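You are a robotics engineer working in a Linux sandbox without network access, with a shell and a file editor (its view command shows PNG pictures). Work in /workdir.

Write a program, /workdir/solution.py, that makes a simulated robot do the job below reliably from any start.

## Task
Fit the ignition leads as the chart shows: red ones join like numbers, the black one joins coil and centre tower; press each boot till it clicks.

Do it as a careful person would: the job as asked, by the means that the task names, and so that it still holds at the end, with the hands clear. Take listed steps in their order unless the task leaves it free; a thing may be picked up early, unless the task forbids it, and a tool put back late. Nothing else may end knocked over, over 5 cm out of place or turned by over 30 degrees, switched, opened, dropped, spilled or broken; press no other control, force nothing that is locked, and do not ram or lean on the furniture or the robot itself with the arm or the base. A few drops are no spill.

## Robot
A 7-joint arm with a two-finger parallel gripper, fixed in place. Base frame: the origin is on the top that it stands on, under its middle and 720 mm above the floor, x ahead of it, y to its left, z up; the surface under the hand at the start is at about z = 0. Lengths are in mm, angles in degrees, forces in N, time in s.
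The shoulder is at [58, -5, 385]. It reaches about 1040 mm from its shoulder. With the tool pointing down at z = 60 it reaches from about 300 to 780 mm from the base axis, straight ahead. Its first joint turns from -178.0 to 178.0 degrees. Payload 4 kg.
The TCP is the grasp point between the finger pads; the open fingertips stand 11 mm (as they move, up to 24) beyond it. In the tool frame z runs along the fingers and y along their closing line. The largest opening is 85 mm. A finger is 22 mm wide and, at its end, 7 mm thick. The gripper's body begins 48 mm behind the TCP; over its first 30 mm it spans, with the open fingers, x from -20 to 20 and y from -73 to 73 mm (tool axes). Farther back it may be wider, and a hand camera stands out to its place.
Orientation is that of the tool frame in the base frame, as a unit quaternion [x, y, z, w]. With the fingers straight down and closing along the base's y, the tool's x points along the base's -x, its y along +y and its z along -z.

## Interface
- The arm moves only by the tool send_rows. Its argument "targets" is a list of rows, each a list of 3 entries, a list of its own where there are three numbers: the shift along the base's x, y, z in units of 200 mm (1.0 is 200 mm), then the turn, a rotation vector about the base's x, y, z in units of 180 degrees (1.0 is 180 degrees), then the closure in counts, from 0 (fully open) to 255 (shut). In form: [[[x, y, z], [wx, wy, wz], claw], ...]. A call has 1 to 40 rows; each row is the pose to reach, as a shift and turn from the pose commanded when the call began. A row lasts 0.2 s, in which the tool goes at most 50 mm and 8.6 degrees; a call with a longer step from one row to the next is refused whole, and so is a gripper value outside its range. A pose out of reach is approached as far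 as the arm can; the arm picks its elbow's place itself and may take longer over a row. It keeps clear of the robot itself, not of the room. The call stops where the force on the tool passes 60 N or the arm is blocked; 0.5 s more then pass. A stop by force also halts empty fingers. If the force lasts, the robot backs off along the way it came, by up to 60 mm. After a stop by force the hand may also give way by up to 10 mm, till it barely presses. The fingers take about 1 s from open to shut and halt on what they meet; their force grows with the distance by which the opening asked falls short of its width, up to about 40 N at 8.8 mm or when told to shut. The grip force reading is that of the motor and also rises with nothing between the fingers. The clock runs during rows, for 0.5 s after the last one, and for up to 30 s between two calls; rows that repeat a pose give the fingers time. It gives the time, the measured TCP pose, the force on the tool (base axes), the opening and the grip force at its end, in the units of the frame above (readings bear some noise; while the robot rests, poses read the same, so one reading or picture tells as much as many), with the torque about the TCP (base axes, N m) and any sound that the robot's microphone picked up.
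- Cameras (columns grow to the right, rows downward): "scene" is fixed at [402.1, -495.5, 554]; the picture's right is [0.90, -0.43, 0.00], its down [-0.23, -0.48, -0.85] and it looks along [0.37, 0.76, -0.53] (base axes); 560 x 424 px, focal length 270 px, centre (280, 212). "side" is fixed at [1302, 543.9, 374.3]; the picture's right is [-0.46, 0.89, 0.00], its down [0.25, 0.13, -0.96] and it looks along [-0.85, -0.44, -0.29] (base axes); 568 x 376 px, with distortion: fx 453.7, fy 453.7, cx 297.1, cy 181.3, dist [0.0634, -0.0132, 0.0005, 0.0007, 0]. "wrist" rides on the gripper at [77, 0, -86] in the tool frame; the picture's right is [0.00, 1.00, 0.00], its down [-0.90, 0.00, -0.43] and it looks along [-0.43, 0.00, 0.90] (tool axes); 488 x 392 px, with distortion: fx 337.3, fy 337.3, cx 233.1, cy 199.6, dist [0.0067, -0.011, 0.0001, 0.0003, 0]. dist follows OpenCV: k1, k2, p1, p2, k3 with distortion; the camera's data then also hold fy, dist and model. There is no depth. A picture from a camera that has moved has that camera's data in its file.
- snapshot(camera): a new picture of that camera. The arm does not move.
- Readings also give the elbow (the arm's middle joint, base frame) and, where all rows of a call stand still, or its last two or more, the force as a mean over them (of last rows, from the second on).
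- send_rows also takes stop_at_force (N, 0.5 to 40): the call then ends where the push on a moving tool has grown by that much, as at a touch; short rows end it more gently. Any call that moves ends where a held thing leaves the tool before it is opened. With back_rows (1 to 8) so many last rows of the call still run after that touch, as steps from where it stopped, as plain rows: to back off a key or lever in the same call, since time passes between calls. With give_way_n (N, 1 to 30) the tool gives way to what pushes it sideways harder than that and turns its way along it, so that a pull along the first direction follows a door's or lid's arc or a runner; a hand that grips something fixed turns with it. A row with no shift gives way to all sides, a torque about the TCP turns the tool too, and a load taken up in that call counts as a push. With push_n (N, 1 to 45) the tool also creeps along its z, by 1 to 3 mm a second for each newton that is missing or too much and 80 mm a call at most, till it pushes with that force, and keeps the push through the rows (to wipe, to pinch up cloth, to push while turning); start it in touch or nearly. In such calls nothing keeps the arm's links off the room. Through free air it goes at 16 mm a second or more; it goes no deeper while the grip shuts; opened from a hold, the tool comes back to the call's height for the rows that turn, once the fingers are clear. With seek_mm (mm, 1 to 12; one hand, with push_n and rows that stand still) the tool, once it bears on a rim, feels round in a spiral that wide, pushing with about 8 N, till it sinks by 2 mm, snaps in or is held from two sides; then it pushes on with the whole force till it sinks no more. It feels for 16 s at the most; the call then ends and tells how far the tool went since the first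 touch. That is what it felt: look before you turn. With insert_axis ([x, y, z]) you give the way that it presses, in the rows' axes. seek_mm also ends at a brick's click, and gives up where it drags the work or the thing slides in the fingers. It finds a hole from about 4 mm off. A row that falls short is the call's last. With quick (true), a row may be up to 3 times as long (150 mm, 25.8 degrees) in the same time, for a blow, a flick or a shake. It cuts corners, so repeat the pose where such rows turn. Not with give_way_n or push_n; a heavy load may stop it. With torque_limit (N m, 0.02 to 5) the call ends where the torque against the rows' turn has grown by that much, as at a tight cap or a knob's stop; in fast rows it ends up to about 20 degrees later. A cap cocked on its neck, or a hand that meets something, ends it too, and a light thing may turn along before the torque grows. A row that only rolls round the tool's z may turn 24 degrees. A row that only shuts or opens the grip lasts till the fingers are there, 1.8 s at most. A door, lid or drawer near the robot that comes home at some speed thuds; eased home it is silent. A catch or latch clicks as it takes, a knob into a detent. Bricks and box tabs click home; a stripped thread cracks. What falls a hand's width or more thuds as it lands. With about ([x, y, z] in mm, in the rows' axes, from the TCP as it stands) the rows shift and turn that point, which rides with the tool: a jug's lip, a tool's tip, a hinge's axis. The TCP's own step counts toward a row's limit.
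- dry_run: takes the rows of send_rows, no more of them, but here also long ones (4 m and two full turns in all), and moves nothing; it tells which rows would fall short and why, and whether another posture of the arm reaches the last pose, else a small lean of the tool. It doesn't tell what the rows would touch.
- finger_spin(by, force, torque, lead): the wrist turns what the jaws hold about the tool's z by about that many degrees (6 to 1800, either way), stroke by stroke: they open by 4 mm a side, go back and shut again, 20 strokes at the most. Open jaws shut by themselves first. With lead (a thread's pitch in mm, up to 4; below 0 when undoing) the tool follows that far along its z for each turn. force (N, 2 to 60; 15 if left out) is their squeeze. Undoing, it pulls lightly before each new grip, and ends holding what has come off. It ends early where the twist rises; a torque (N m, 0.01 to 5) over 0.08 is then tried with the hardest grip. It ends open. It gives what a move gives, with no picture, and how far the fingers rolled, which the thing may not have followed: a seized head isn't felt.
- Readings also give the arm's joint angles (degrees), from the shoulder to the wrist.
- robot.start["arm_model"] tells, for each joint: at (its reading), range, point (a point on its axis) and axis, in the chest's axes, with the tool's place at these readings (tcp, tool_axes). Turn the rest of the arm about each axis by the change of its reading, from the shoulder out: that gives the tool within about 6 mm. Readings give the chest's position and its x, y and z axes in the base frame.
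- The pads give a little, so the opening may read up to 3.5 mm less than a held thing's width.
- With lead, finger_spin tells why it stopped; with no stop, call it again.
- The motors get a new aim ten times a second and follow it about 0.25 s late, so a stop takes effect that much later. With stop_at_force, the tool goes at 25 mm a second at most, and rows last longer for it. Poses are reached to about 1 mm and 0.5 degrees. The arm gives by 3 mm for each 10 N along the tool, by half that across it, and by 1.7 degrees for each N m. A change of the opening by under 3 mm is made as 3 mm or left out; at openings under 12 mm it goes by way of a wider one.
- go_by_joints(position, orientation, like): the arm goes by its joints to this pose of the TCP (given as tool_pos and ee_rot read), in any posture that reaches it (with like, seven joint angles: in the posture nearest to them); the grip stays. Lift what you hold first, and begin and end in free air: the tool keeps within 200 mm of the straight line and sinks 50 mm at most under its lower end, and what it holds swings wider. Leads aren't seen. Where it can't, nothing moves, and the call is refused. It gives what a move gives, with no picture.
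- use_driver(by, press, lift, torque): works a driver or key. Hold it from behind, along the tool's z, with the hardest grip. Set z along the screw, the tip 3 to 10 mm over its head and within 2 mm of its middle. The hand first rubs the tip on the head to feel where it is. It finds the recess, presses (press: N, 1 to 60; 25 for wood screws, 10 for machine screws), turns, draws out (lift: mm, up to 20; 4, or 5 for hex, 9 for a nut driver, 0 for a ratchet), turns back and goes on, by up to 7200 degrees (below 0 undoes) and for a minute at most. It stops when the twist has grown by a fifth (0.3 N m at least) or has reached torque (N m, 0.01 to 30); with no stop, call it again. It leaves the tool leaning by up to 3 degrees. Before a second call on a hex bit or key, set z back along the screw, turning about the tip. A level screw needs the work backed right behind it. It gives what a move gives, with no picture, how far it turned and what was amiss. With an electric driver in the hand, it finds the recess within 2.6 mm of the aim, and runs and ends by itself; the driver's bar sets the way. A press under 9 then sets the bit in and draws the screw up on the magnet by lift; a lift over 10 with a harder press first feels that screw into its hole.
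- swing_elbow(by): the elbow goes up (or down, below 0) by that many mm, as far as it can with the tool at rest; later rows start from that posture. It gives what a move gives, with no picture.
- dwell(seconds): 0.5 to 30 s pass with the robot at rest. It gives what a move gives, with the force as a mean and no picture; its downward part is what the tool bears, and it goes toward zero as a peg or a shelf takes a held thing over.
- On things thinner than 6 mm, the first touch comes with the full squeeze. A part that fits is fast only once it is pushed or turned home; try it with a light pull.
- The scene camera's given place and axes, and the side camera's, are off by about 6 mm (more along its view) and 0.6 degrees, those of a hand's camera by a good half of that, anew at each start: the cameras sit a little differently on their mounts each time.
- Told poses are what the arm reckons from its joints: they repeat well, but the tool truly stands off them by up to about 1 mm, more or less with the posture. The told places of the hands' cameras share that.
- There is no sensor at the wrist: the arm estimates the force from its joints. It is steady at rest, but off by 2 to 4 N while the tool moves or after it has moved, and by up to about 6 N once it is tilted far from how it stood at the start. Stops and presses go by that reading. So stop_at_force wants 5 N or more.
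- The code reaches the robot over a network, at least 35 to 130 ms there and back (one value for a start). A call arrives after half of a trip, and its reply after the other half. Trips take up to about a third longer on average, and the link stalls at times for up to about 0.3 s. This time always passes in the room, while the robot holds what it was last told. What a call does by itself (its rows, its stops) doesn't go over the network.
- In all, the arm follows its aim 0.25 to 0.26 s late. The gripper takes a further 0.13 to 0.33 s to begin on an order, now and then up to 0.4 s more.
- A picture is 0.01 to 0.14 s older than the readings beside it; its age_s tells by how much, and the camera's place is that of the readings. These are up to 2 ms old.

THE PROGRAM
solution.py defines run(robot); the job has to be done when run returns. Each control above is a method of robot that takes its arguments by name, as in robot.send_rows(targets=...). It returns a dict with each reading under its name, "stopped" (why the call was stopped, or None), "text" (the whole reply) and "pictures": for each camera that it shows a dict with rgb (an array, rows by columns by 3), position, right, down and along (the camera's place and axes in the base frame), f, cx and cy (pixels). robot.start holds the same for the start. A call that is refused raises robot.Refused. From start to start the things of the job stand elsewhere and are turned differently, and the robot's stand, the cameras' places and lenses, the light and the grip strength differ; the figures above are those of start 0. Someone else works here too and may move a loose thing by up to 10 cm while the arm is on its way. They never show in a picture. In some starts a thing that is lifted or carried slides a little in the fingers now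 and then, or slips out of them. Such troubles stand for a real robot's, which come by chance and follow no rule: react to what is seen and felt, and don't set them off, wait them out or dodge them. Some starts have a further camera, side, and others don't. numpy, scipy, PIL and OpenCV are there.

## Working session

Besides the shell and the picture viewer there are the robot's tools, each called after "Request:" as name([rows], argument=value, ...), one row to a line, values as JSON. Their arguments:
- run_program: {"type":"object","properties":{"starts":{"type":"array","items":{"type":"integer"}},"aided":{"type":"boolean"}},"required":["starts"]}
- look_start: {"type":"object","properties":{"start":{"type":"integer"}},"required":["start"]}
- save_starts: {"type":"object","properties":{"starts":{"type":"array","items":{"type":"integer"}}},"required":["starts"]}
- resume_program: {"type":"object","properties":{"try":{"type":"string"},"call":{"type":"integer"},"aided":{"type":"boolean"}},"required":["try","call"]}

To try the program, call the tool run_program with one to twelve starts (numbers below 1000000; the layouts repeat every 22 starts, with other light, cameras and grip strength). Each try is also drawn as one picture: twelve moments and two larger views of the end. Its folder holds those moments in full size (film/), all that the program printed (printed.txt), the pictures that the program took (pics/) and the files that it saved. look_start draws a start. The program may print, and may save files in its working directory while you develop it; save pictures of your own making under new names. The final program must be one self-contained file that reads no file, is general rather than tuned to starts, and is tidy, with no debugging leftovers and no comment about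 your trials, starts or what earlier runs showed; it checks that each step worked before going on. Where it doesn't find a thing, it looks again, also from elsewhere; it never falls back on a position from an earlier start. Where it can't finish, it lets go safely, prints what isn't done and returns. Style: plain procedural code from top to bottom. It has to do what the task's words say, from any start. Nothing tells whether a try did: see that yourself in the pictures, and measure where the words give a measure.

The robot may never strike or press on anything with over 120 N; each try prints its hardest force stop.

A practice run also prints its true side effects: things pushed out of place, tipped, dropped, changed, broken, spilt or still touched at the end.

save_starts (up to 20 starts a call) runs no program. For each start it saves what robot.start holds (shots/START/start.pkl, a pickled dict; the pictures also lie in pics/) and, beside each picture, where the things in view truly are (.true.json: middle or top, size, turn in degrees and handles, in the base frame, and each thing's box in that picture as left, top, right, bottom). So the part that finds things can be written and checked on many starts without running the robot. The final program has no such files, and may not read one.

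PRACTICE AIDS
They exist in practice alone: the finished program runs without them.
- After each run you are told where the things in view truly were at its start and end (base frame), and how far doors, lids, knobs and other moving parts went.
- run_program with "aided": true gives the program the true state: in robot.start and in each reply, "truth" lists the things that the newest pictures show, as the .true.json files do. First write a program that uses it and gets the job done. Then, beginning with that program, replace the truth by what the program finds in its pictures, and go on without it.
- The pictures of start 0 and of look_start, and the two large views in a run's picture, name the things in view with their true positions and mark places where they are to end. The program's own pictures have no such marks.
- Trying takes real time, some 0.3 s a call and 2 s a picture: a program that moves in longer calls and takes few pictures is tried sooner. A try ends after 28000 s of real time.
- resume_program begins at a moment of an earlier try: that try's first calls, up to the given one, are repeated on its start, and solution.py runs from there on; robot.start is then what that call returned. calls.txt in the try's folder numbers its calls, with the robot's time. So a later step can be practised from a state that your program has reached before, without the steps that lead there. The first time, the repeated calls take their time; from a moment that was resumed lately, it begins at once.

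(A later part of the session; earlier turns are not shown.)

```bash
cd /workdir && cat src/e_work.py
```

```text
# ---------------------------------------------------------------- moving and looking

# Places of the hand, and pairs of a camera place and what it looks at, in the board frame.
HOME = (-80, -200, 420)
SURVEY = [((130, -150, 530), (0, -100, 20)), ((-90, -20, 610), (-90, -90, 0)),
          ((-300, -150, 530), (-170, -100, 20)), ((-90, -380, 450), (-90, -90, 50))]
SECOND_SURVEY = [((120, -300, 480), (60, -60, 40)), ((-290, -300, 480), (-260, -60, 40)), ((-90, -200, 640), (-90, -40, 0))]
LABEL_VIEWS = [((20, -60, 350), (-20, -10, 0), -30), ((-10, -200, 280), (-40, 0, 40), -90), ((-200, -60, 350), (-150, -10, 0), -150)]


def steer(job, waypoints, force=20, long_way=0):
    """Go slowly through waypoints near the work. False if the hand meets something."""
    return all(glide(job, [waypoint], 0.5, long_way, stop_at_force=force) for waypoint in waypoints)


def withdraw(job, waypoints):
    """Bring the empty hand out from among the leads. Where it catches on one, go back and try a way beside it."""
    start, (p, r) = (job.p, job.r), waypoints[-1]
    if steer(job, waypoints, 12):
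        return
    for aside in (40 * r[:, 1], -40 * r[:, 1], to_base(job, (0, -90, 0)) - job.origin):
        steer(job, [start], 12)
        if steer(job, [(start[0] + aside, start[1]), (p + aside, r)], 12):
            return
    steer(job, [(p, r)], 40)


def travel(job, p, r):
    """Move through free air, rolling the hand whichever way suits the joints."""
    rooms = [follow(job.arm, job.joints, *sweep(job.p, job.r, p[None], r[None], 24, way))[1][0] for way in (0, 1)]
    return glide(job, [(p, r)], long_way=int(rooms[0] < 5 and rooms[1] > rooms[0] + 5))


def go_home(job):
    """Rise, go above the loose leads, open the hand and take up an easy posture."""
    p, r = to_base(job, HOME), yawed(job.yaw - 90) @ TOOL_DOWN
    if job.p[2] < 330:
        withdraw(job, [(np.r_[0.7 * job.p[:2] + 0.3 * p[:2], 350], sweep(job.p, job.r, p, r, 3)[1][0])])
    job.opening = 85
    travel(job, p, r)
    easy = np.array([[bearing(p - (60, 0, 0)), 30, 0, 90, 0, 60, 0]])
    p0, r0 = forward(job.arm, easy)[:2]
    easy = follow(job.arm, easy, *sweep(p0, r0, p[None], r0, 10))[0][0]
    easy[6] = wrap(job.yaw - 90 - lean_and_roll(r0)[1][0])
    if np.abs(job.joints - easy).max() > 15:
        try:
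            note_reply(job, job.robot.go_by_joints(position=p.tolist(), orientation=Rotation.from_matrix(r).as_quat().tolist(),
                                                   like=easy.tolist()))
            job.p, job.r = job.at, job.at_r
        except job.robot.Refused:
            pass


def snap(job):
    return as_view(job.robot.snapshot(camera="wrist")["pictures"]["wrist"])


def look(job):
    return find_colours(job, remounted(snap(job), job.mount_error))


def aim(job, eye, target, top=-90):
    """Point the hand camera at a place on the board, from as near to `eye` as the arm easily gets."""
    eye, target = to_base(job, eye), to_base(job, target)
    inward, turned = grid(np.arange(-180, 241, 30), (0, -25, 25, -50, 50)).T
    eyes = eye - np.outer(inward, unit(np.r_[eye[:2] - (60, 0), 0]))
    targets = target - np.outer(inward / 4, unit(np.r_[target[:2] - (60, 0), 0]))
    p, r = camera_pose(job, eyes, targets, yawed(job.yaw + top + turned)[..., 0])
    cost = path_cost(job, NO_CABLES, job.joints, (job.p, job.r), [(p, r)], 85, 20)[0]
    k = np.argmin(np.abs(inward) + 3 * np.abs(turned) + 40 * cost)
    glide(job, [(p[k], r[k])])


def survey(job, places):
    views = []
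    for place in places:
        aim(job, *place)
        views.append(find_colours(job, registered(job, remounted(snap(job), job.mount_error))))
    return views


def places_round(point):
    """Camera places that show a point on the board from three sides, clear of the fingers."""
    u, v, z = np.clip(point, (-520, -330, 0), (380, 160, 150))
    return [((u + du, v + dv, 470), (u, v + 50, z)) for du, dv in ((-120, -90), (0, -240), (120, -90))]


def find_board(job):
    """Find the board, and measure it and the hand camera. False if it can't be found."""
    views = [as_view(picture) for picture in job.robot.start["pictures"].values()]
    shift(job, UP * (HOME[2] - job.p[2]))
    for attempt in range(3):
        score, *place = search_board(views)
        if score > 0.6:
            place_board(job, *place)
            go_home(job)
            raw = []
            for place in LABEL_VIEWS + SURVEY:
                aim(job, *place)
                raw.append(snap(job))
            if calibrate(job, raw):
                read_light(job, [remounted(view, job.mount_error) for view in raw])
                return True
        for angle in (-70, -35, 0, 35, 70):
            travel(job, yawed(angle) @ (400 + 60 * attempt, 0, 500), yawed(angle) @ TOOL_DOWN)
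            views.append(snap(job))
    return False


# ---------------------------------------------------------------- taking a boot

def side_views(job, cables, boot):
    """From in front of a boot, swing the hand round it to each side as far as is free, and look."""
    front, views = (job.p, job.r), []
    for side in (-1, 1):
        angles = np.array((28, 20, 12))
        swings = turn(np.outer(np.radians(side * angles), boot.axis))
        p, r = boot.mouth + swings @ (front[0] - boot.mouth), swings @ front[1]
        cost = path_cost(job, cables, job.joints, front, [(p, r)], job.opening, 5)[0] - angles / 8
        k = cost.argmin()
        if cost[k] < 2 and steer(job, [(p[k], r[k])]):
            views.append(look(job))
        steer(job, [front])
    return views


def look_closely(job, scene, grasp):
    """Go in front of the chosen boot, measure it from near and correct the grasp. False if it isn't there."""
    boot, job.opening = grasp.boot, grasp.opening
    far, near = way_in(grasp.p, grasp.r, grasp.inward)[:2]
    if not (steer(job, [far], long_way=grasp.long_way) and steer(job, [near])):
        return False
    views = side_views(job, cables_beside(scene, boot), boot) + [look(job)]
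    views += scene.views if len(views) < 2 else []
    starts = boot.mouth + 5 * np.r_[np.zeros((2, 3)), np.eye(3), -np.eye(3)]
    mouths, axes, _ = fit_boots(views, boot.colour, starts, np.tile(boot.axis, (len(starts), 1)), 2.0, 4.0)
    mouths, axes, scores = fit_boots(views, boot.colour, mouths, axes, 0.9, 1.2)
    k = scores.argmax()
    if scores[k] < 0.45 or norm(mouths[k] - boot.mouth) > 25 or axes[k] @ boot.axis < 0.8:
        return False
    boot.mouth, boot.axis, boot.score = mouths[k], axes[k], scores[k]
    rest_on_bench(boot)
    grasp.inward = unit(grasp.inward - (grasp.inward @ boot.axis) * boot.axis)
    grasp.r = grip_frame(boot.axis, grasp.inward, np.array(grasp.slant))
    grasp.p = boot.mouth - grasp.r @ grasp.mouth
    grasp.opening = min(OPENINGS, key=lambda opening: finger_cost(views, grasp.p, grasp.r, grasp.inward, opening))
    return True


def holding(job):
    return 14.5 < job.reply["width"] < 18.7


def take(job, grasp):
    """Close the fingers on the boot, and note how it lies in them. False if they didn't get it, and it alone."""
    if grasp.opening != job.opening:
        set_fingers(job, grasp.opening)
    if not steer(job, [(grasp.p - 20 * grasp.inward, grasp.r)]):
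        return False
    glide(job, [(grasp.p + job.p - job.at, grasp.r)], 0.15, stop_at_force=9)
    if (grasp.p - job.at) @ grasp.inward > min(2.5, grasp.depth - 2.5):
        return False
    mouth, axis = (grasp.boot.mouth - job.at) @ job.at_r, grasp.boot.axis @ job.at_r
    job.mouth, job.slant = mouth * (1, 0, 1), np.degrees(np.arctan2(axis[2], axis[0]))
    set_fingers(job, 0)
    return holding(job)


# ---------------------------------------------------------------- pressing it on

SEARCH = [(0, 0), (3, 0), (-3, 0), (6, 0), (-6, 0), (0, 3), (0, -3), (3, 3.5), (-3, -3.5), (3, -3.5), (-3, 3.5), (9, 0), (-9, 0)]


def nudge(job, p):
    """One short step, then stand still for a steady force reading."""
    return send(job, np.array([p] * 3), np.array([job.r] * 3))


def press(job, seat):
    """Press the boot straight down from above a terminal. Gives "home", "beside" or "stuck"."""
    steer(job, [(seat + (SEATED + 5) * UP, job.r)])
    nudge(job, job.p + (seat - job.at) * (1, 1, 0))
    rest, side = job.force, job.p[:2]
    for step in range(16):
        nudge(job, np.r_[side, job.p[2] - (8 if step == 0 else 4)])
        push, depth = job.force - rest, seat[2] + SEATED - job.at[2]
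        if job.heard and depth > 10:
            return "home"
        if push[2] > 9 and depth < 8 or depth > SEATED + 9 and push[2] < 15:
            return "beside"
        if push[2] > 44:
            break
        if depth > 6:
            side = side + np.clip(0.15 * push[:2], -1.5, 1.5)
    return "stuck"


def carry(job, grasp, waypoints):
    """Take the held boot through waypoints, and note the way back. False if it is stopped or lost."""
    for waypoint in waypoints:
        grasp.way_back.insert(0, (job.p, job.r))
        if not (steer(job, [waypoint]) and holding(job)):
            return False
    return True


def fit(job, plan):
    """Carry the held boot to its terminal and press it till it clicks."""
    seat, r = seat_pose(job, plan.name, plan.heading, np.array(job.slant), job.mouth)
    if not carry(job, plan.grasp, way_up(job.p, job.r)):
        return False
    way = way_to_seat(job, job.p, job.r, seat, r, plan.trail if plan.hangs_free else None, plan.early, plan.low)
    if not carry(job, plan.grasp, way):
        return False
    ahead = yawed(job.yaw + plan.heading)
    for along, aside in SEARCH:
        if press(job, seat + ahead @ (along, aside, 0)) == "home":
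            return True
        glide(job, [(np.r_[job.at[:2], seat[2] + SEATED + 8], r)], 0.2)
        if not holding(job):
            break
    return False


def let_go(job, plan):
    """Open the fingers round the fitted boot and back away, on the side away from its cable."""
    glide(job, [(job.at + 0.5 * UP, job.r)], 0.2)
    set_fingers(job, RELEASE_OPENING)
    cable_side = np.sign(yawed(job.yaw + plan.trail)[:, 0] @ job.r[:, 1])
    withdraw(job, way_out(job.p, job.r, 0 if plan.lead.ends[0].on else -40 * cable_side))


def put_back(job, grasp):
    """Lay the boot, if it is still held, back where it was taken, and draw the open hand away."""
    if holding(job) and grasp.way_back:
        steer(job, grasp.way_back[:-1])
        steer(job, [(grasp.p + 6 * UP, grasp.r)], 9)
    set_fingers(job, 30)
    withdraw(job, [(job.p + 30 * UP - 70 * job.r[:, 2], job.r)])


def move_lead(job, plan):
    """Take a lead by its cable and bring it to the front. If it snags on the engine, put it back."""
    job.opening, (p, r) = CABLE_OPENING, plan.way[1]
    if steer(job, [plan.way[0], (p - 20 * r[:, 2], r)]):
        if not glide(job, [(p + 4 * r[:, 2], r)], 0.15, stop_at_force=9):
            nudge(job, job.at - 2 * r[:, 2])
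        set_fingers(job, 0)
        for k in range(2, len(plan.way) - 1) if 3 < job.reply["width"] < 12 else ():
            if not steer(job, [plan.way[k]], 12):
                if to_board(job, job.at)[1] > -80:
                    steer(job, plan.way[k - 1:0:-1], 12)
                break
    set_fingers(job, CABLE_OPENING)
    withdraw(job, [(job.p - 110 * job.r[:, 2], job.r)])
    job.failures = []


# ---------------------------------------------------------------- the job

def next_pair(job):
    """The pair of terminals to work on: one that is half done comes first. None if none is left."""
    left = [pair for pair in PAIRS if not job.fitted >= set(pair) and job.misses[pair] < 12]
    return min(left, key=job.fitted.isdisjoint, default=None)


def plan_next(job, scene, pair):
    """A plan for one more end of this pair, or None; and the leads that it was chosen from."""
    anchor = next((name for name in pair if name in job.fitted), None)
    leads = [lead for lead in scene.leads if lead.colour == colour_for(pair[0]) and lead.ends[0].on == anchor]
    names = [name for name in pair if name != anchor and (anchor or name != "coil")]
    return plan_fit(job, scene, leads, names) if leads else None, leads


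def look_again(job, views, places):
    views = views + survey(job, places)
    go_home(job)
    return views


def check_boots(job, views):
    """Note which terminals have their boots on. Those in doubt are looked at from more sides."""
    for name in sorted(job.clicked):
        bare = is_bare(job, views, name)
        if bare is None and name in job.in_doubt:
            bare = is_bare(job, look_again(job, views, places_round(TERMINALS[name])), name)
        if bare is not None:
            job.fitted = job.fitted - {name} if bare else job.fitted | {name}
            job.in_doubt.discard(name)


def all_seen(job, scene):
    """Whether every lead that is still to be fitted has been traced well from end to end."""
    return sum(len(lead.ends) == 2 and lead.cost < 150 for lead in scene.leads) == sum(not job.fitted >= set(pair) for pair in PAIRS)


def fit_next(job, views, pair):
    """Take a boot and press it on one terminal of the pair, or else clear the way. True if a boot was fitted."""
    scene = read_scene(job, views)
    plan, leads = plan_next(job, scene, pair)
    places = [] if all_seen(job, scene) else SECOND_SURVEY
    if plan and (plan.cost > AWKWARD_PLAN or plan.grasp.boot.score < 0.65 or job.misses[pair] > 1):
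        places = places + places_round(to_board(job, plan.grasp.boot.mouth))
    elif leads and not plan:
        places = places + places_round(to_board(job, leads[0].cable[-1]))
    if places:
        scene = read_scene(job, look_again(job, views, places))
        plan, leads = plan_next(job, scene, pair)
    cost, wanted = (plan.cost, plan.lead) if plan else (np.inf, leads[0] if leads else None)
    just_moved = job.misses[pair] and not job.failures
    awkward = cost > (WORST_PLAN if just_moved else AWKWARD_PLAN) and (plan or job.misses[pair])
    in_way = lead_in_way(job, scene, wanted) if job.misses[pair] < 6 else None
    for lead, limit in ((in_way, WORST_PLAN), (awkward and wanted, min(cost, WORST_PLAN))):
        move = lead and plan_move(job, scene, lead, wanted)
        if move and move.cost < limit:
            move_lead(job, move)
            return False
    if cost > WORST_PLAN:
        return False
    if look_closely(job, scene, plan.grasp) and take(job, plan.grasp) and fit(job, plan):
        for names in (job.clicked, job.fitted, job.in_doubt):
            names.add(plan.name)
        job.failures, job.misses[pair] = [], 0
        let_go(job, plan)
        return True
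    job.failures.append(plan.grasp)
    put_back(job, plan.grasp)
    return False


def run(robot):
    job = SimpleNamespace(robot=robot, arm=read_arm(robot.start), opening=85, clicked=set(), fitted=set(), in_doubt=set(),
                          failures=[], misses=dict.fromkeys(PAIRS, 0))
    note_reply(job, robot.start)
    job.p, job.r = job.at, job.at_r
    camera = as_view(robot.start["pictures"]["wrist"])
    job.camera_p, job.camera_r = job.r.T @ (camera.eye - job.p), job.r.T @ camera.axes
    if not find_board(job):
        print("Not done: the engine board wasn't found, so no lead is fitted.")
        return
    for _ in range(50):
        go_home(job)
        views = survey(job, SURVEY)
        if not next_pair(job):
            job.in_doubt |= job.clicked
        check_boots(job, views)
        pair = next_pair(job)
        if not pair:
            break
        if not fit_next(job, views, pair):
            job.misses[pair] += 1
    go_home(job)
    missing, unseen = sorted(set(TERMINALS) - job.fitted), sorted(job.in_doubt & job.fitted)
    if missing:
        print("Not done: no boot is fitted on " + ", ".join(missing) + ".")
    if unseen:
        print("Not sure: a boot clicked on " + ", ".join(unseen) + ", but it couldn't be seen there.")
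    if not missing and not unseen:
        print("All five leads are fitted.")
```

```bash
cd /workdir && cat src/d_plan.py
```

```text
# ---------------------------------------------------------------- planning a grasp and a fit

# A boot is held with the fingers leaning toward its mouth, so that the cable passes the hand.
# Each lean is given with how much it is disliked.
SLANTS = {45: 0, 35: 1, 55: 1.5, 25: 2, 15: 4}
OPENINGS = (30, 26, 23)
RELEASE_OPENING = 24
CABLE_OPENING = 34
CARRY_HEIGHT = 138
# Board angles: the way the hand faces at a terminal, and the way the short lead is swung so
# that its free end comes to rest against the red leads over the plugs.
HEADINGS = np.arange(0, 181, 10.0)
TRAILS = (-165, -145)
TAIL_REACH = 380
AWKWARD_PLAN = 40
WORST_PLAN = 90


def stacked(items, *keys):
    return [np.array([getattr(item, key) for item in items]) for key in keys]


def bearing(v):
    return np.degrees(np.arctan2(v[..., 1], v[..., 0]))


def hand_at(p, r, opening):
    """Centres and radii of spheres that stand for the hand at poses; the fingers come first."""
    half, tip = opening / 2, finger_tip(opening)
    finger = [(x, half + 3.5, tip - 3.5, 3.5) for x in (-8, 0, 8)] + [(x, half + 4.5, tip - 10, 4.5) for x in (-7, 7)]
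    finger += [(x, half + 7, tip - back, 7) for x in (-4, 4) for back in (18, 30)]
    finger += [(0, half + 16, -25, 16), (0, 40 + opening / 7, -48, 20), (0, 45 + opening / 12, -70, 20), (55, 22, -148, 28)]
    body = [(0, 0, -66, 22), (-44, 0, -99, 22), (50, 0, -100, 18), (80, 0, -95, 25)] + [(0, 0, z, 44) for z in range(-115, -330, -50)]
    spheres = np.array([(x, side * y, z, radius) for x, y, z, radius in finger for side in (-1, 1)] + body)
    return p[..., None, :] + np.swapaxes(r @ spheres[:, :3].T, -1, -2), spheres[:, 3]


def hand_cost(job, cables, p, r, opening, margin=0.0):
    """What it costs to put the hand at poses: much for nearing rigid things, less for brushing cables."""
    centres, radii = hand_at(p, r, opening)
    rigid = np.maximum(0, margin + 0.35 * radii - (room_round(job, centres) - radii)) / (0.35 * radii + margin + 1)
    soft = np.maximum(0, 8 - (cables.query(centres, distance_upper_bound=55)[0] - radii)) / (8 + radii)
    return 60 * rigid.max(-1) ** 2 + 10 * soft.max(-1) ** 2 + 0.7 * (soft ** 2).sum(-1)


def finger_cost(views, p, r, inward, opening):
    """What it costs to bring the fingertips down round a boot and close them, by the leads seen in their way."""
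    centres, radii = hand_at(p - np.multiply.outer((0, 9), inward), r, opening)
    tips = np.stack([centres, hand_at(p - np.multiply.outer((0, 9), inward), r, 20)[0]])[..., :10, :]
    thick = np.maximum(*[thickness(views, colour, tips.reshape(-1, 3)) for colour in CABLE]).reshape(tips.shape[:-1])
    in_way, caught = np.clip(thick[0] + radii[:10] + 2, 0, 8), np.clip(thick[1] + 3, 0, 6)
    return 0.3 * np.maximum(in_way, caught).max((0, -1)) ** 2 + (30 - opening) / 5


def trail_of(start, waypoints, step, long_way=0):
    """Poses through waypoints, so close that no part of the hand moves by much more than a step."""
    legs = []
    for (p0, r0), (p1, r1) in zip([start] + waypoints, waypoints):
        way = long_way and not legs
        length = np.max(norm(p1 - p0) + 120 * (5 if way else norm(turn_between(r0, r1))))
        legs.append(sweep(p0, r0, p1, r1, int(length / step) + 1, way))
    return [np.concatenate(part) for part in zip(*legs)]


def path_cost(job, cables, joints, start, waypoints, opening, margin, long_way=0):
    """Cost of going through waypoints, from the room for the hand, the arm and its joints; and the last postures."""
    ps, rs = trail_of(start, waypoints, 14 + 2 * margin, long_way)
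    joints, room, links = follow(job.arm, joints, ps, rs)
    arm = np.maximum(0, 70 - cables.query(links, distance_upper_bound=70)[0]).max((0, 2)) / 70
    low = np.maximum(0, 75 - room_round(job, links[:, :, 1:])).max((0, 2)) / 20
    hand = hand_cost(job, cables, ps, rs, opening, margin).max(0)
    return hand + 12 * arm ** 2 + 10 * low ** 2 + (np.maximum(0, 16 - room) / 4) ** 2 + 40 * (room < 2), joints


def grip_frame(axis, inward, slant):
    """Tool orientation for a boot: the fingers come along `inward`, leaning toward the mouth by `slant`."""
    c, s = np.cos(np.radians(slant))[..., None], np.sin(np.radians(slant))[..., None]
    x, z = c * axis - s * inward, s * axis + c * inward
    return np.stack([x, np.cross(z, x), z], -1)


def held_mouth(slant, depth):
    """Where a boot's mouth lies in the tool frame when the fingers' corners reach that far past its axis."""
    c, s = np.cos(np.radians(slant)), np.sin(np.radians(slant))
    along = 22 + (np.minimum(depth * c / s, (22 - depth * s) / c) - depth * s / c) / 2
    return np.stack([-11 + depth * s + along * c, 0 * c, 23 - depth * c + along * s], -1)


def line_of(lead):
    """Points along a whole lead, boots included."""
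    cable = [lead.cable[:-1] + t * np.diff(lead.cable, axis=0) for t in (0, 0.5)]
    return np.concatenate(cable + [end.mouth - np.outer(np.arange(5, 50, 5), end.axis) for end in lead.ends])


def cables_apart_from(scene, points):
    return cKDTree(scene.high[cKDTree(points).query(scene.high)[0] > 16])


def cables_beside(scene, boot):
    return cables_apart_from(scene, boot.mouth - np.outer(np.arange(0, 70, 5), boot.axis))


def lies_on(upper, lower):
    """Whether one lead lies across another, from 0 to 1, by their heights round the crossing."""
    lines = line_of(upper), line_of(lower)
    offsets = lines[0][:, None] - lines[1]
    gaps = norm(offsets[..., :2])
    if upper is lower or gaps.min() > 6:
        return 0
    if lower.ends[0].on:
        i, j = np.unravel_index(np.where(gaps <= 6, norm(offsets), 999).argmin(), gaps.shape)
        return float(lines[0][i, 2] > max(10, lines[1][j, 2] - 4))
    crossing = lines[0][gaps.min(1).argmin(), :2]
    heights = [np.average(line[:, 2], weights=(1e-3 + (gap > 12)) * np.exp(-(norm(line[:, :2] - crossing) / 70) ** 2))
               for line, gap in zip(lines, (gaps.min(1), gaps.min(0)))]
    return ramp(heights[0] - heights[1], -2, 3)


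def lead_in_way(job, scene, lead):
    """A loose lead that has to be laid aside first, or None: one that lies over the engine, where the next
    boot would pin it, or the topmost of those across this lead, which would be dragged along with it."""
    loose, top = [other for other in scene.leads if not other.ends[0].on], lead
    for other in loose:
        _, v, z = to_board(job, other.cable).T
        if np.count_nonzero((z > 42) & (np.abs(v) < 62)) > 2:
            return other
    for _ in loose if lead else ():
        top = next((other for other in loose if lies_on(other, top) > 0.9), top)
    return None if top is lead else top


def lines_besides(scene, lead):
    return np.concatenate([line_of(other) for other in scene.leads if other is not lead] + [[(9999, 0, 0)]])


def way_in(p, r, inward):
    return [(p - 150 * r[..., 2] + 50 * UP, r), (p - 80 * r[..., 2], r), (p - 20 * inward, r), (p, r)]


def way_up(p, r):
    return [(p + UP * np.clip(110 - p[..., 2:], 30, 85), r)]


def way_to_seat(job, p, r, seat, seat_r, trail=None, early=0, low=0):
    """From above a grasp to above a terminal, by way of the front. With `trail`, a lead that hangs free is
    swung to that side, high or low; the hand then rolls round its boot, early or while standing it upright."""
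    over = seat + UP * (CARRY_HEIGHT + 32 - np.minimum(seat[..., 2:], 132))
    before = over - 60 * unit(seat_r[..., 2] * (1, 1, 0))
    stage = to_board(job, 0.6 * before + 0.4 * p)
    stage[..., 1] = np.minimum(stage[..., 1], -130)
    if trail is None:
        return [(to_base(job, stage), sweep(p, r, before, seat_r, 5)[1][2]), (before, seat_r), (over, seat_r)]
    stage[..., 2] = before[..., 2] + 30
    stage += np.multiply.outer(low, (0, -40, -50))
    hinge = np.cross(UP, yawed(job.yaw + trail)[..., 0])
    roll = wrap(job.yaw + trail - bearing(seat_r[..., 2]))
    return [(before + t * (to_base(job, stage) - before),
             turn(np.asarray(t ** (1 - 0.7 * early))[..., None] * np.pi / 4 * hinge) @ yawed(t ** (1 + early) * roll) @ seat_r)
            for t in (1, 0.7, 0.3, 0)] + [(over, seat_r)]


def way_out(seat, r, aside=0):
    back = seat - 55 * unit(r[..., 2] + 0.4 * unit(r[..., 2] * (1, 1, 0)))
    return [(back, r), (back - 70 * r[..., 2] + aside * r[..., 1] + 20 * UP, r)]


def seat_pose(job, name, heading, slant, mouth):
    """Tool pose with the held boot pressed home; the hand comes along the heading."""
    r = grip_frame(-UP, yawed(job.yaw + heading)[..., 0], slant)
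    return boot_on(job, name).mouth - apply(r, mouth), r


def list_grasps(job, scene, boot, count):
    """The best ways to set the fingers round a boot, each unlike the others."""
    roll, slant, depth = grid(np.arange(-180, 180, 12), list(SLANTS), (6.5, 4.5)).T
    first, second = across(boot.axis)
    inward = np.outer(np.sin(np.radians(roll)), first) + np.outer(np.cos(np.radians(roll)), second)
    r, mouth = grip_frame(boot.axis, inward, slant), held_mouth(slant, depth)
    p = boot.mouth - apply(r, mouth)
    fingers = np.array([finger_cost(scene.views, p, r, inward, opening) for opening in OPENINGS])
    cost = (np.array([SLANTS[s] for s in slant]) + 3 * (depth < 6) + 3 * (1 - np.cos(np.radians(roll))) * norm(boot.axis[:2])
            + 30 * np.maximum(0, r[:, 2, 2] + 0.5) + fingers.min(0) + 30 * max(0, 0.75 - boot.score))
    for failed in job.failures:
        cost += (norm(boot.mouth - failed.boot.mouth) < 25) * (12 + 10 * (r[:, :, 2] @ failed.r[:, 2] > 0.97))
    rough = cost + hand_cost(job, cables_beside(scene, boot), p, r, 28)
    keep = []
    for k in np.argsort(rough):
        if len(keep) < count and all(slant[k] != slant[j] or abs(wrap(roll[k] - roll[j])) > 20 for j in keep):
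            keep.append(k)
    return [SimpleNamespace(boot=boot, p=p[k], r=r[k], inward=inward[k], slant=slant[k], mouth=mouth[k], depth=depth[k],
                            opening=OPENINGS[fingers[:, k].argmin()], cost=cost[k], way_back=[]) for k in keep]


def reach_grasps(job, scene, boot, count):
    """The best grasps of a boot with the cost of getting there, either way round, and the arm's posture there."""
    grasps, cables, reached = list_grasps(job, scene, boot, 2 * count), cables_beside(scene, boot), []
    far, near, *close = way_in(*stacked(grasps, "p", "r", "inward"))
    for long_way in (0, 1):
        coming, joints = path_cost(job, cables, job.joints, (job.p, job.r), [far, near], 30, 8, long_way)
        closing, joints = path_cost(job, cables, joints, near, close, 28, 0)
        reached += [SimpleNamespace(**{**vars(grasp), "cost": grasp.cost + cost + 2 * long_way}, long_way=long_way, joints=posture)
                    for grasp, cost, posture in zip(grasps, coming + closing, joints)]
    return sorted(reached, key=lambda grasp: grasp.cost)[:count]


def tail_cost(job, tail):
    """How awkward a place on the board is for a loose end: it should lie in front, on the bench and in reach."""
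    reach = norm(to_base(job, tail)[..., :2] - (60, 0))
    beyond = [(300 - reach) / 25, (reach - 720) / 25, (-225 - tail[..., 1]) / 15, (tail[..., 1] + 130) / 35,
              (np.abs(tail[..., 0] + 90) - 300) / 25]
    return (np.maximum(0, beyond) ** 2).sum(0)


def list_seats(job, lead, grasp, name, cables):
    """Ways to stand the hand at a terminal with this grasp, costed by how the cable would then lie."""
    terminal = np.array(TERMINALS[name], float)
    far = to_board(job, next((end.mouth for end in lead.ends if end is not grasp.boot), lead.cable[-1]))
    hangs_free = lead.colour == "black" and not lead.ends[0].on
    styles = (TRAILS, (0, 1), (0, 1)) if hangs_free else ([bearing(far - terminal)], [0], [0])
    heading, trail, early, low = grid(HEADINGS, *styles).T
    seats, rs = seat_pose(job, name, heading, np.array(grasp.slant), grasp.mouth)
    from_hand = np.abs(wrap(trail - heading - 180))
    cost = grasp.cost + low + ((heading - 90) / 50) ** 2 + hand_cost(job, cables, seats - 2 * UP, rs, RELEASE_OPENING, 1)
    wanted = 64 if len(lead.ends) == 2 else 90
    cost += (np.maximum(0, wanted - from_hand) / (10 if lead.ends[0].on and lead.colour == "red" else 6)) ** 2
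    if lead.ends[0].on:
        swing = wrap(trail - 90) - wrap(bearing(far - to_board(job, grasp.boot.mouth)) - 90)
        twist = wrap(lean_and_roll(rs)[1] - lean_and_roll(grasp.r)[1]) - swing
        cost += (twist / 90) ** 2
    elif not hangs_free:
        cost += tail_cost(job, terminal + TAIL_REACH * yawed(trail)[..., 0])
    return [SimpleNamespace(lead=lead, grasp=grasp, name=name, hangs_free=hangs_free, heading=heading[k], trail=trail[k],
                            early=early[k], low=low[k], seat=seats[k], seat_r=rs[k], cost=cost[k]) for k in range(len(cost))]


def lead_cost(scene, lead, boot):
    """A lead that hangs over the bench's edge is taken before it can slide off. Others are best taken from the
    top of the heap, first those that crowd the black one, and not by a boot that has a cable tight alongside."""
    beside = cKDTree(lines_besides(scene, lead)).query(boot.mouth - np.outer(np.arange(0, 45, 5), boot.axis))[0]
    cost = 45 * ramp(beside.mean(), 14.5, 11.5)
    if lead.ends[0].on:
        return cost
    if np.count_nonzero(lead.cable[:, 2] < -12) > 3 and lead.ends[0].score > 0.7:
        return cost - 100
    cost += 8 * (len(lead.ends) < 2) + 25 * sum(lies_on(other, lead) for other in scene.leads)
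    for other in scene.leads:
        if other.colour == "black" and other is not lead:
            gaps = [norm(line_of(lead) - end.mouth + 25 * end.axis).min() for end in other.ends]
            cost -= 5 * lies_on(lead, other) + 7 * ramp(np.array(gaps), 40, 20).sum()
    return cost


def plan_fit(job, scene, leads, names):
    """The cheapest way to take a loose boot of one of these leads and press it on one of these terminals."""
    options, best = [], None
    cables = cables_apart_from(scene, np.concatenate([line_of(lead) for lead in leads]))
    for lead in leads:
        for boot in [end for end in lead.ends if not end.on]:
            for grasp in reach_grasps(job, scene, boot, 4 if len(leads) > 1 else 9):
                grasp.cost += lead_cost(scene, lead, boot)
                options += [option for name in names for option in list_seats(job, lead, grasp, name, cables)]
    options.sort(key=lambda option: option.cost)
    for batch in [options[k:k + 60] for k in range(0, min(len(options), 900), 60)]:
        if best and batch[0].cost > best.cost:
            break
        p, r, joints = stacked([option.grasp for option in batch], "p", "r", "joints")
        seat, seat_r, trail, early, low, costs = stacked(batch, "seat", "seat_r", "trail", "early", "low", "cost")
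        lift = way_up(p, r)
        carry = way_to_seat(job, *lift[0], seat, seat_r, trail if batch[0].hangs_free else None, early, low)
        carrying, joints = path_cost(job, cables, joints, (p, r), lift + carry, 17, 2)
        leaving, _ = path_cost(job, cables, joints, (seat, seat_r), way_out(seat, seat_r), RELEASE_OPENING, 0)
        for option, cost in zip(batch, costs + carrying + leaving):
            option.cost = cost
        best = min(batch + [best or batch[0]], key=lambda option: option.cost)
    return best


def crowding(job, lines, spots):
    """How near these lines lie to places on the board, seen from above."""
    return np.maximum(0, 5 - cKDTree(lines[:, :2]).query(to_base(job, spots)[..., :2])[0] / 10)


def swing_round(job, scene, lead, p, r):
    """From grips on its cable, poses that swing the free end of a half fitted lead up, round and down in front."""
    terminal, pivot = np.array(TERMINALS[lead.ends[0].on]), lead.ends[0].mouth + 80 * UP
    goals = np.array([TRAILS[1]]) if lead.colour == "black" else np.arange(10, 60, 5.0) - (70 if terminal[0] < -100 else 180)
    tails = terminal + TAIL_REACH * yawed(goals)[..., 0]
    goal = goals[np.argmin(tail_cost(job, tails) + crowding(job, lines_besides(scene, lead), tails))]
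    swing = wrap(goal + 90) - wrap(bearing(lead.cable[-1] - pivot) - job.yaw + 90)
    hinge = unit(np.cross(lead.cable[-1] - pivot, UP))
    turns = [yawed(share * swing) @ turn(np.radians(rise) * hinge)
             for rise, share in [(20, 0)] + [(40, share) for share in np.linspace(0, 1, 6)] + [(20, 1), (3, 1)]]
    return [(pivot + (p - pivot) @ turned.T, turned @ r) for turned in turns]


def free_strip(job, scene, lead, wanted):
    """Middle and bearing of a new place for a loose lead: its boots lie free there, and clear of the wanted lead."""
    u, v, angle = grid(np.arange(-230, 1, 15), np.arange(-220, -109, 10), np.arange(-12, 13, 4)).T
    middles = np.c_[u, v, 0 * u]
    lines = middles + np.multiply.outer(np.linspace(-1, 1, 19) * (CABLE[lead.colour] / 2 + 40), yawed(angle)[..., 0])
    crowded = crowding(job, lines_besides(scene, lead), lines)
    cost = tail_cost(job, lines[[0, -1]]).sum(0) + crowded[[0, 1, -2, -1]].sum(0) / 2 + crowded.mean(0) + (angle / 10) ** 2
    if wanted and wanted is not lead:
        cost += 1.5 * crowding(job, line_of(wanted), lines).max(0) ** 2
    k = np.argmin(cost + 9 * (norm(to_base(job, middles) - lead.cable[len(lead.cable) // 2]) < 40))
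    return to_base(job, middles[k]), job.yaw + angle[k]


def lay_out(job, scene, lead, wanted, p, r, share, axis, slant):
    """From grips on its cable, poses that lift a loose lead and lay it on a free strip of the bench."""
    middle, heading = free_strip(job, scene, lead, wanted)
    chord = unit((lead.cable[-1] - lead.cable[0]) * (1, 1, 0))
    turned = yawed(wrap(2 * (heading - bearing(chord))) / 2)
    down_r = grip_frame(unit(axis * (1, 1, 0)) @ turned.T, -UP, slant)
    down = middle + np.outer((share - 0.5) * CABLE[lead.colour], turned @ chord) - 20 * down_r[..., 2] + 16 * UP
    return [(p + 70 * UP, r), (np.c_[down[:, :2], p[:, 2] + 70], down_r), (down, down_r)]


def plan_move(job, scene, lead, wanted):
    """How to take a lead by its cable and bring it out of the wanted one's way, to where its boots are easy to take."""
    if lead.ends[0].on:
        best_share, shares, rolls = 0.65, (0.5, 0.6, 0.7), np.arange(-75, 76, 25)
    else:
        best_share, shares, rolls = 0.5, np.arange(0.15, 0.86, 0.07), (-40, -12, 0, 12, 40)
    share, roll, slant, sign = grid(shares, rolls, (-40, -20, 0, 20, 40), (-1, 1)).T
    k = np.int32(share * len(lead.cable))
    axis = unit(lead.cable[k + 3] - lead.cable[k - 3]) * sign[:, None]
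    first, second = across(axis)
    inward = np.sin(np.radians(roll))[:, None] * first + np.cos(np.radians(roll))[:, None] * second
    r = grip_frame(axis, inward, slant)
    lying = np.minimum(room_round(job, lead.cable[k], for_hand=False), lead.cable[k, 2]) < 14
    p = lead.cable[k] - apply(r, np.where(lying[:, None], np.outer(slant, (-0.22, 0, 0)) + (0, 0, 20.5), (0, 0, 8)))
    way = [(p - 130 * r[..., 2], r), (p, r)]
    way += swing_round(job, scene, lead, p, r) if lead.ends[0].on else lay_out(job, scene, lead, wanted, p, r, share, axis, slant)
    way.append((way[-1][0] - 110 * way[-1][1][..., 2], way[-1][1]))
    cost = path_cost(job, cables_apart_from(scene, line_of(lead)), job.joints, (job.p, job.r), way, CABLE_OPENING, 1)[0]
    cost += 20 * np.abs(share - best_share) + (roll / 50) ** 2 + (slant / 25) ** 2 + 30 * np.maximum(0, r[:, 2, 2] + 0.4)
    cost += 3 * crowding(job, lines_besides(scene, lead), to_board(job, lead.cable[k])) * lying
    best = cost.argmin()
    return SimpleNamespace(way=[(p[best], r[best]) for p, r in way], cost=cost[best])
```

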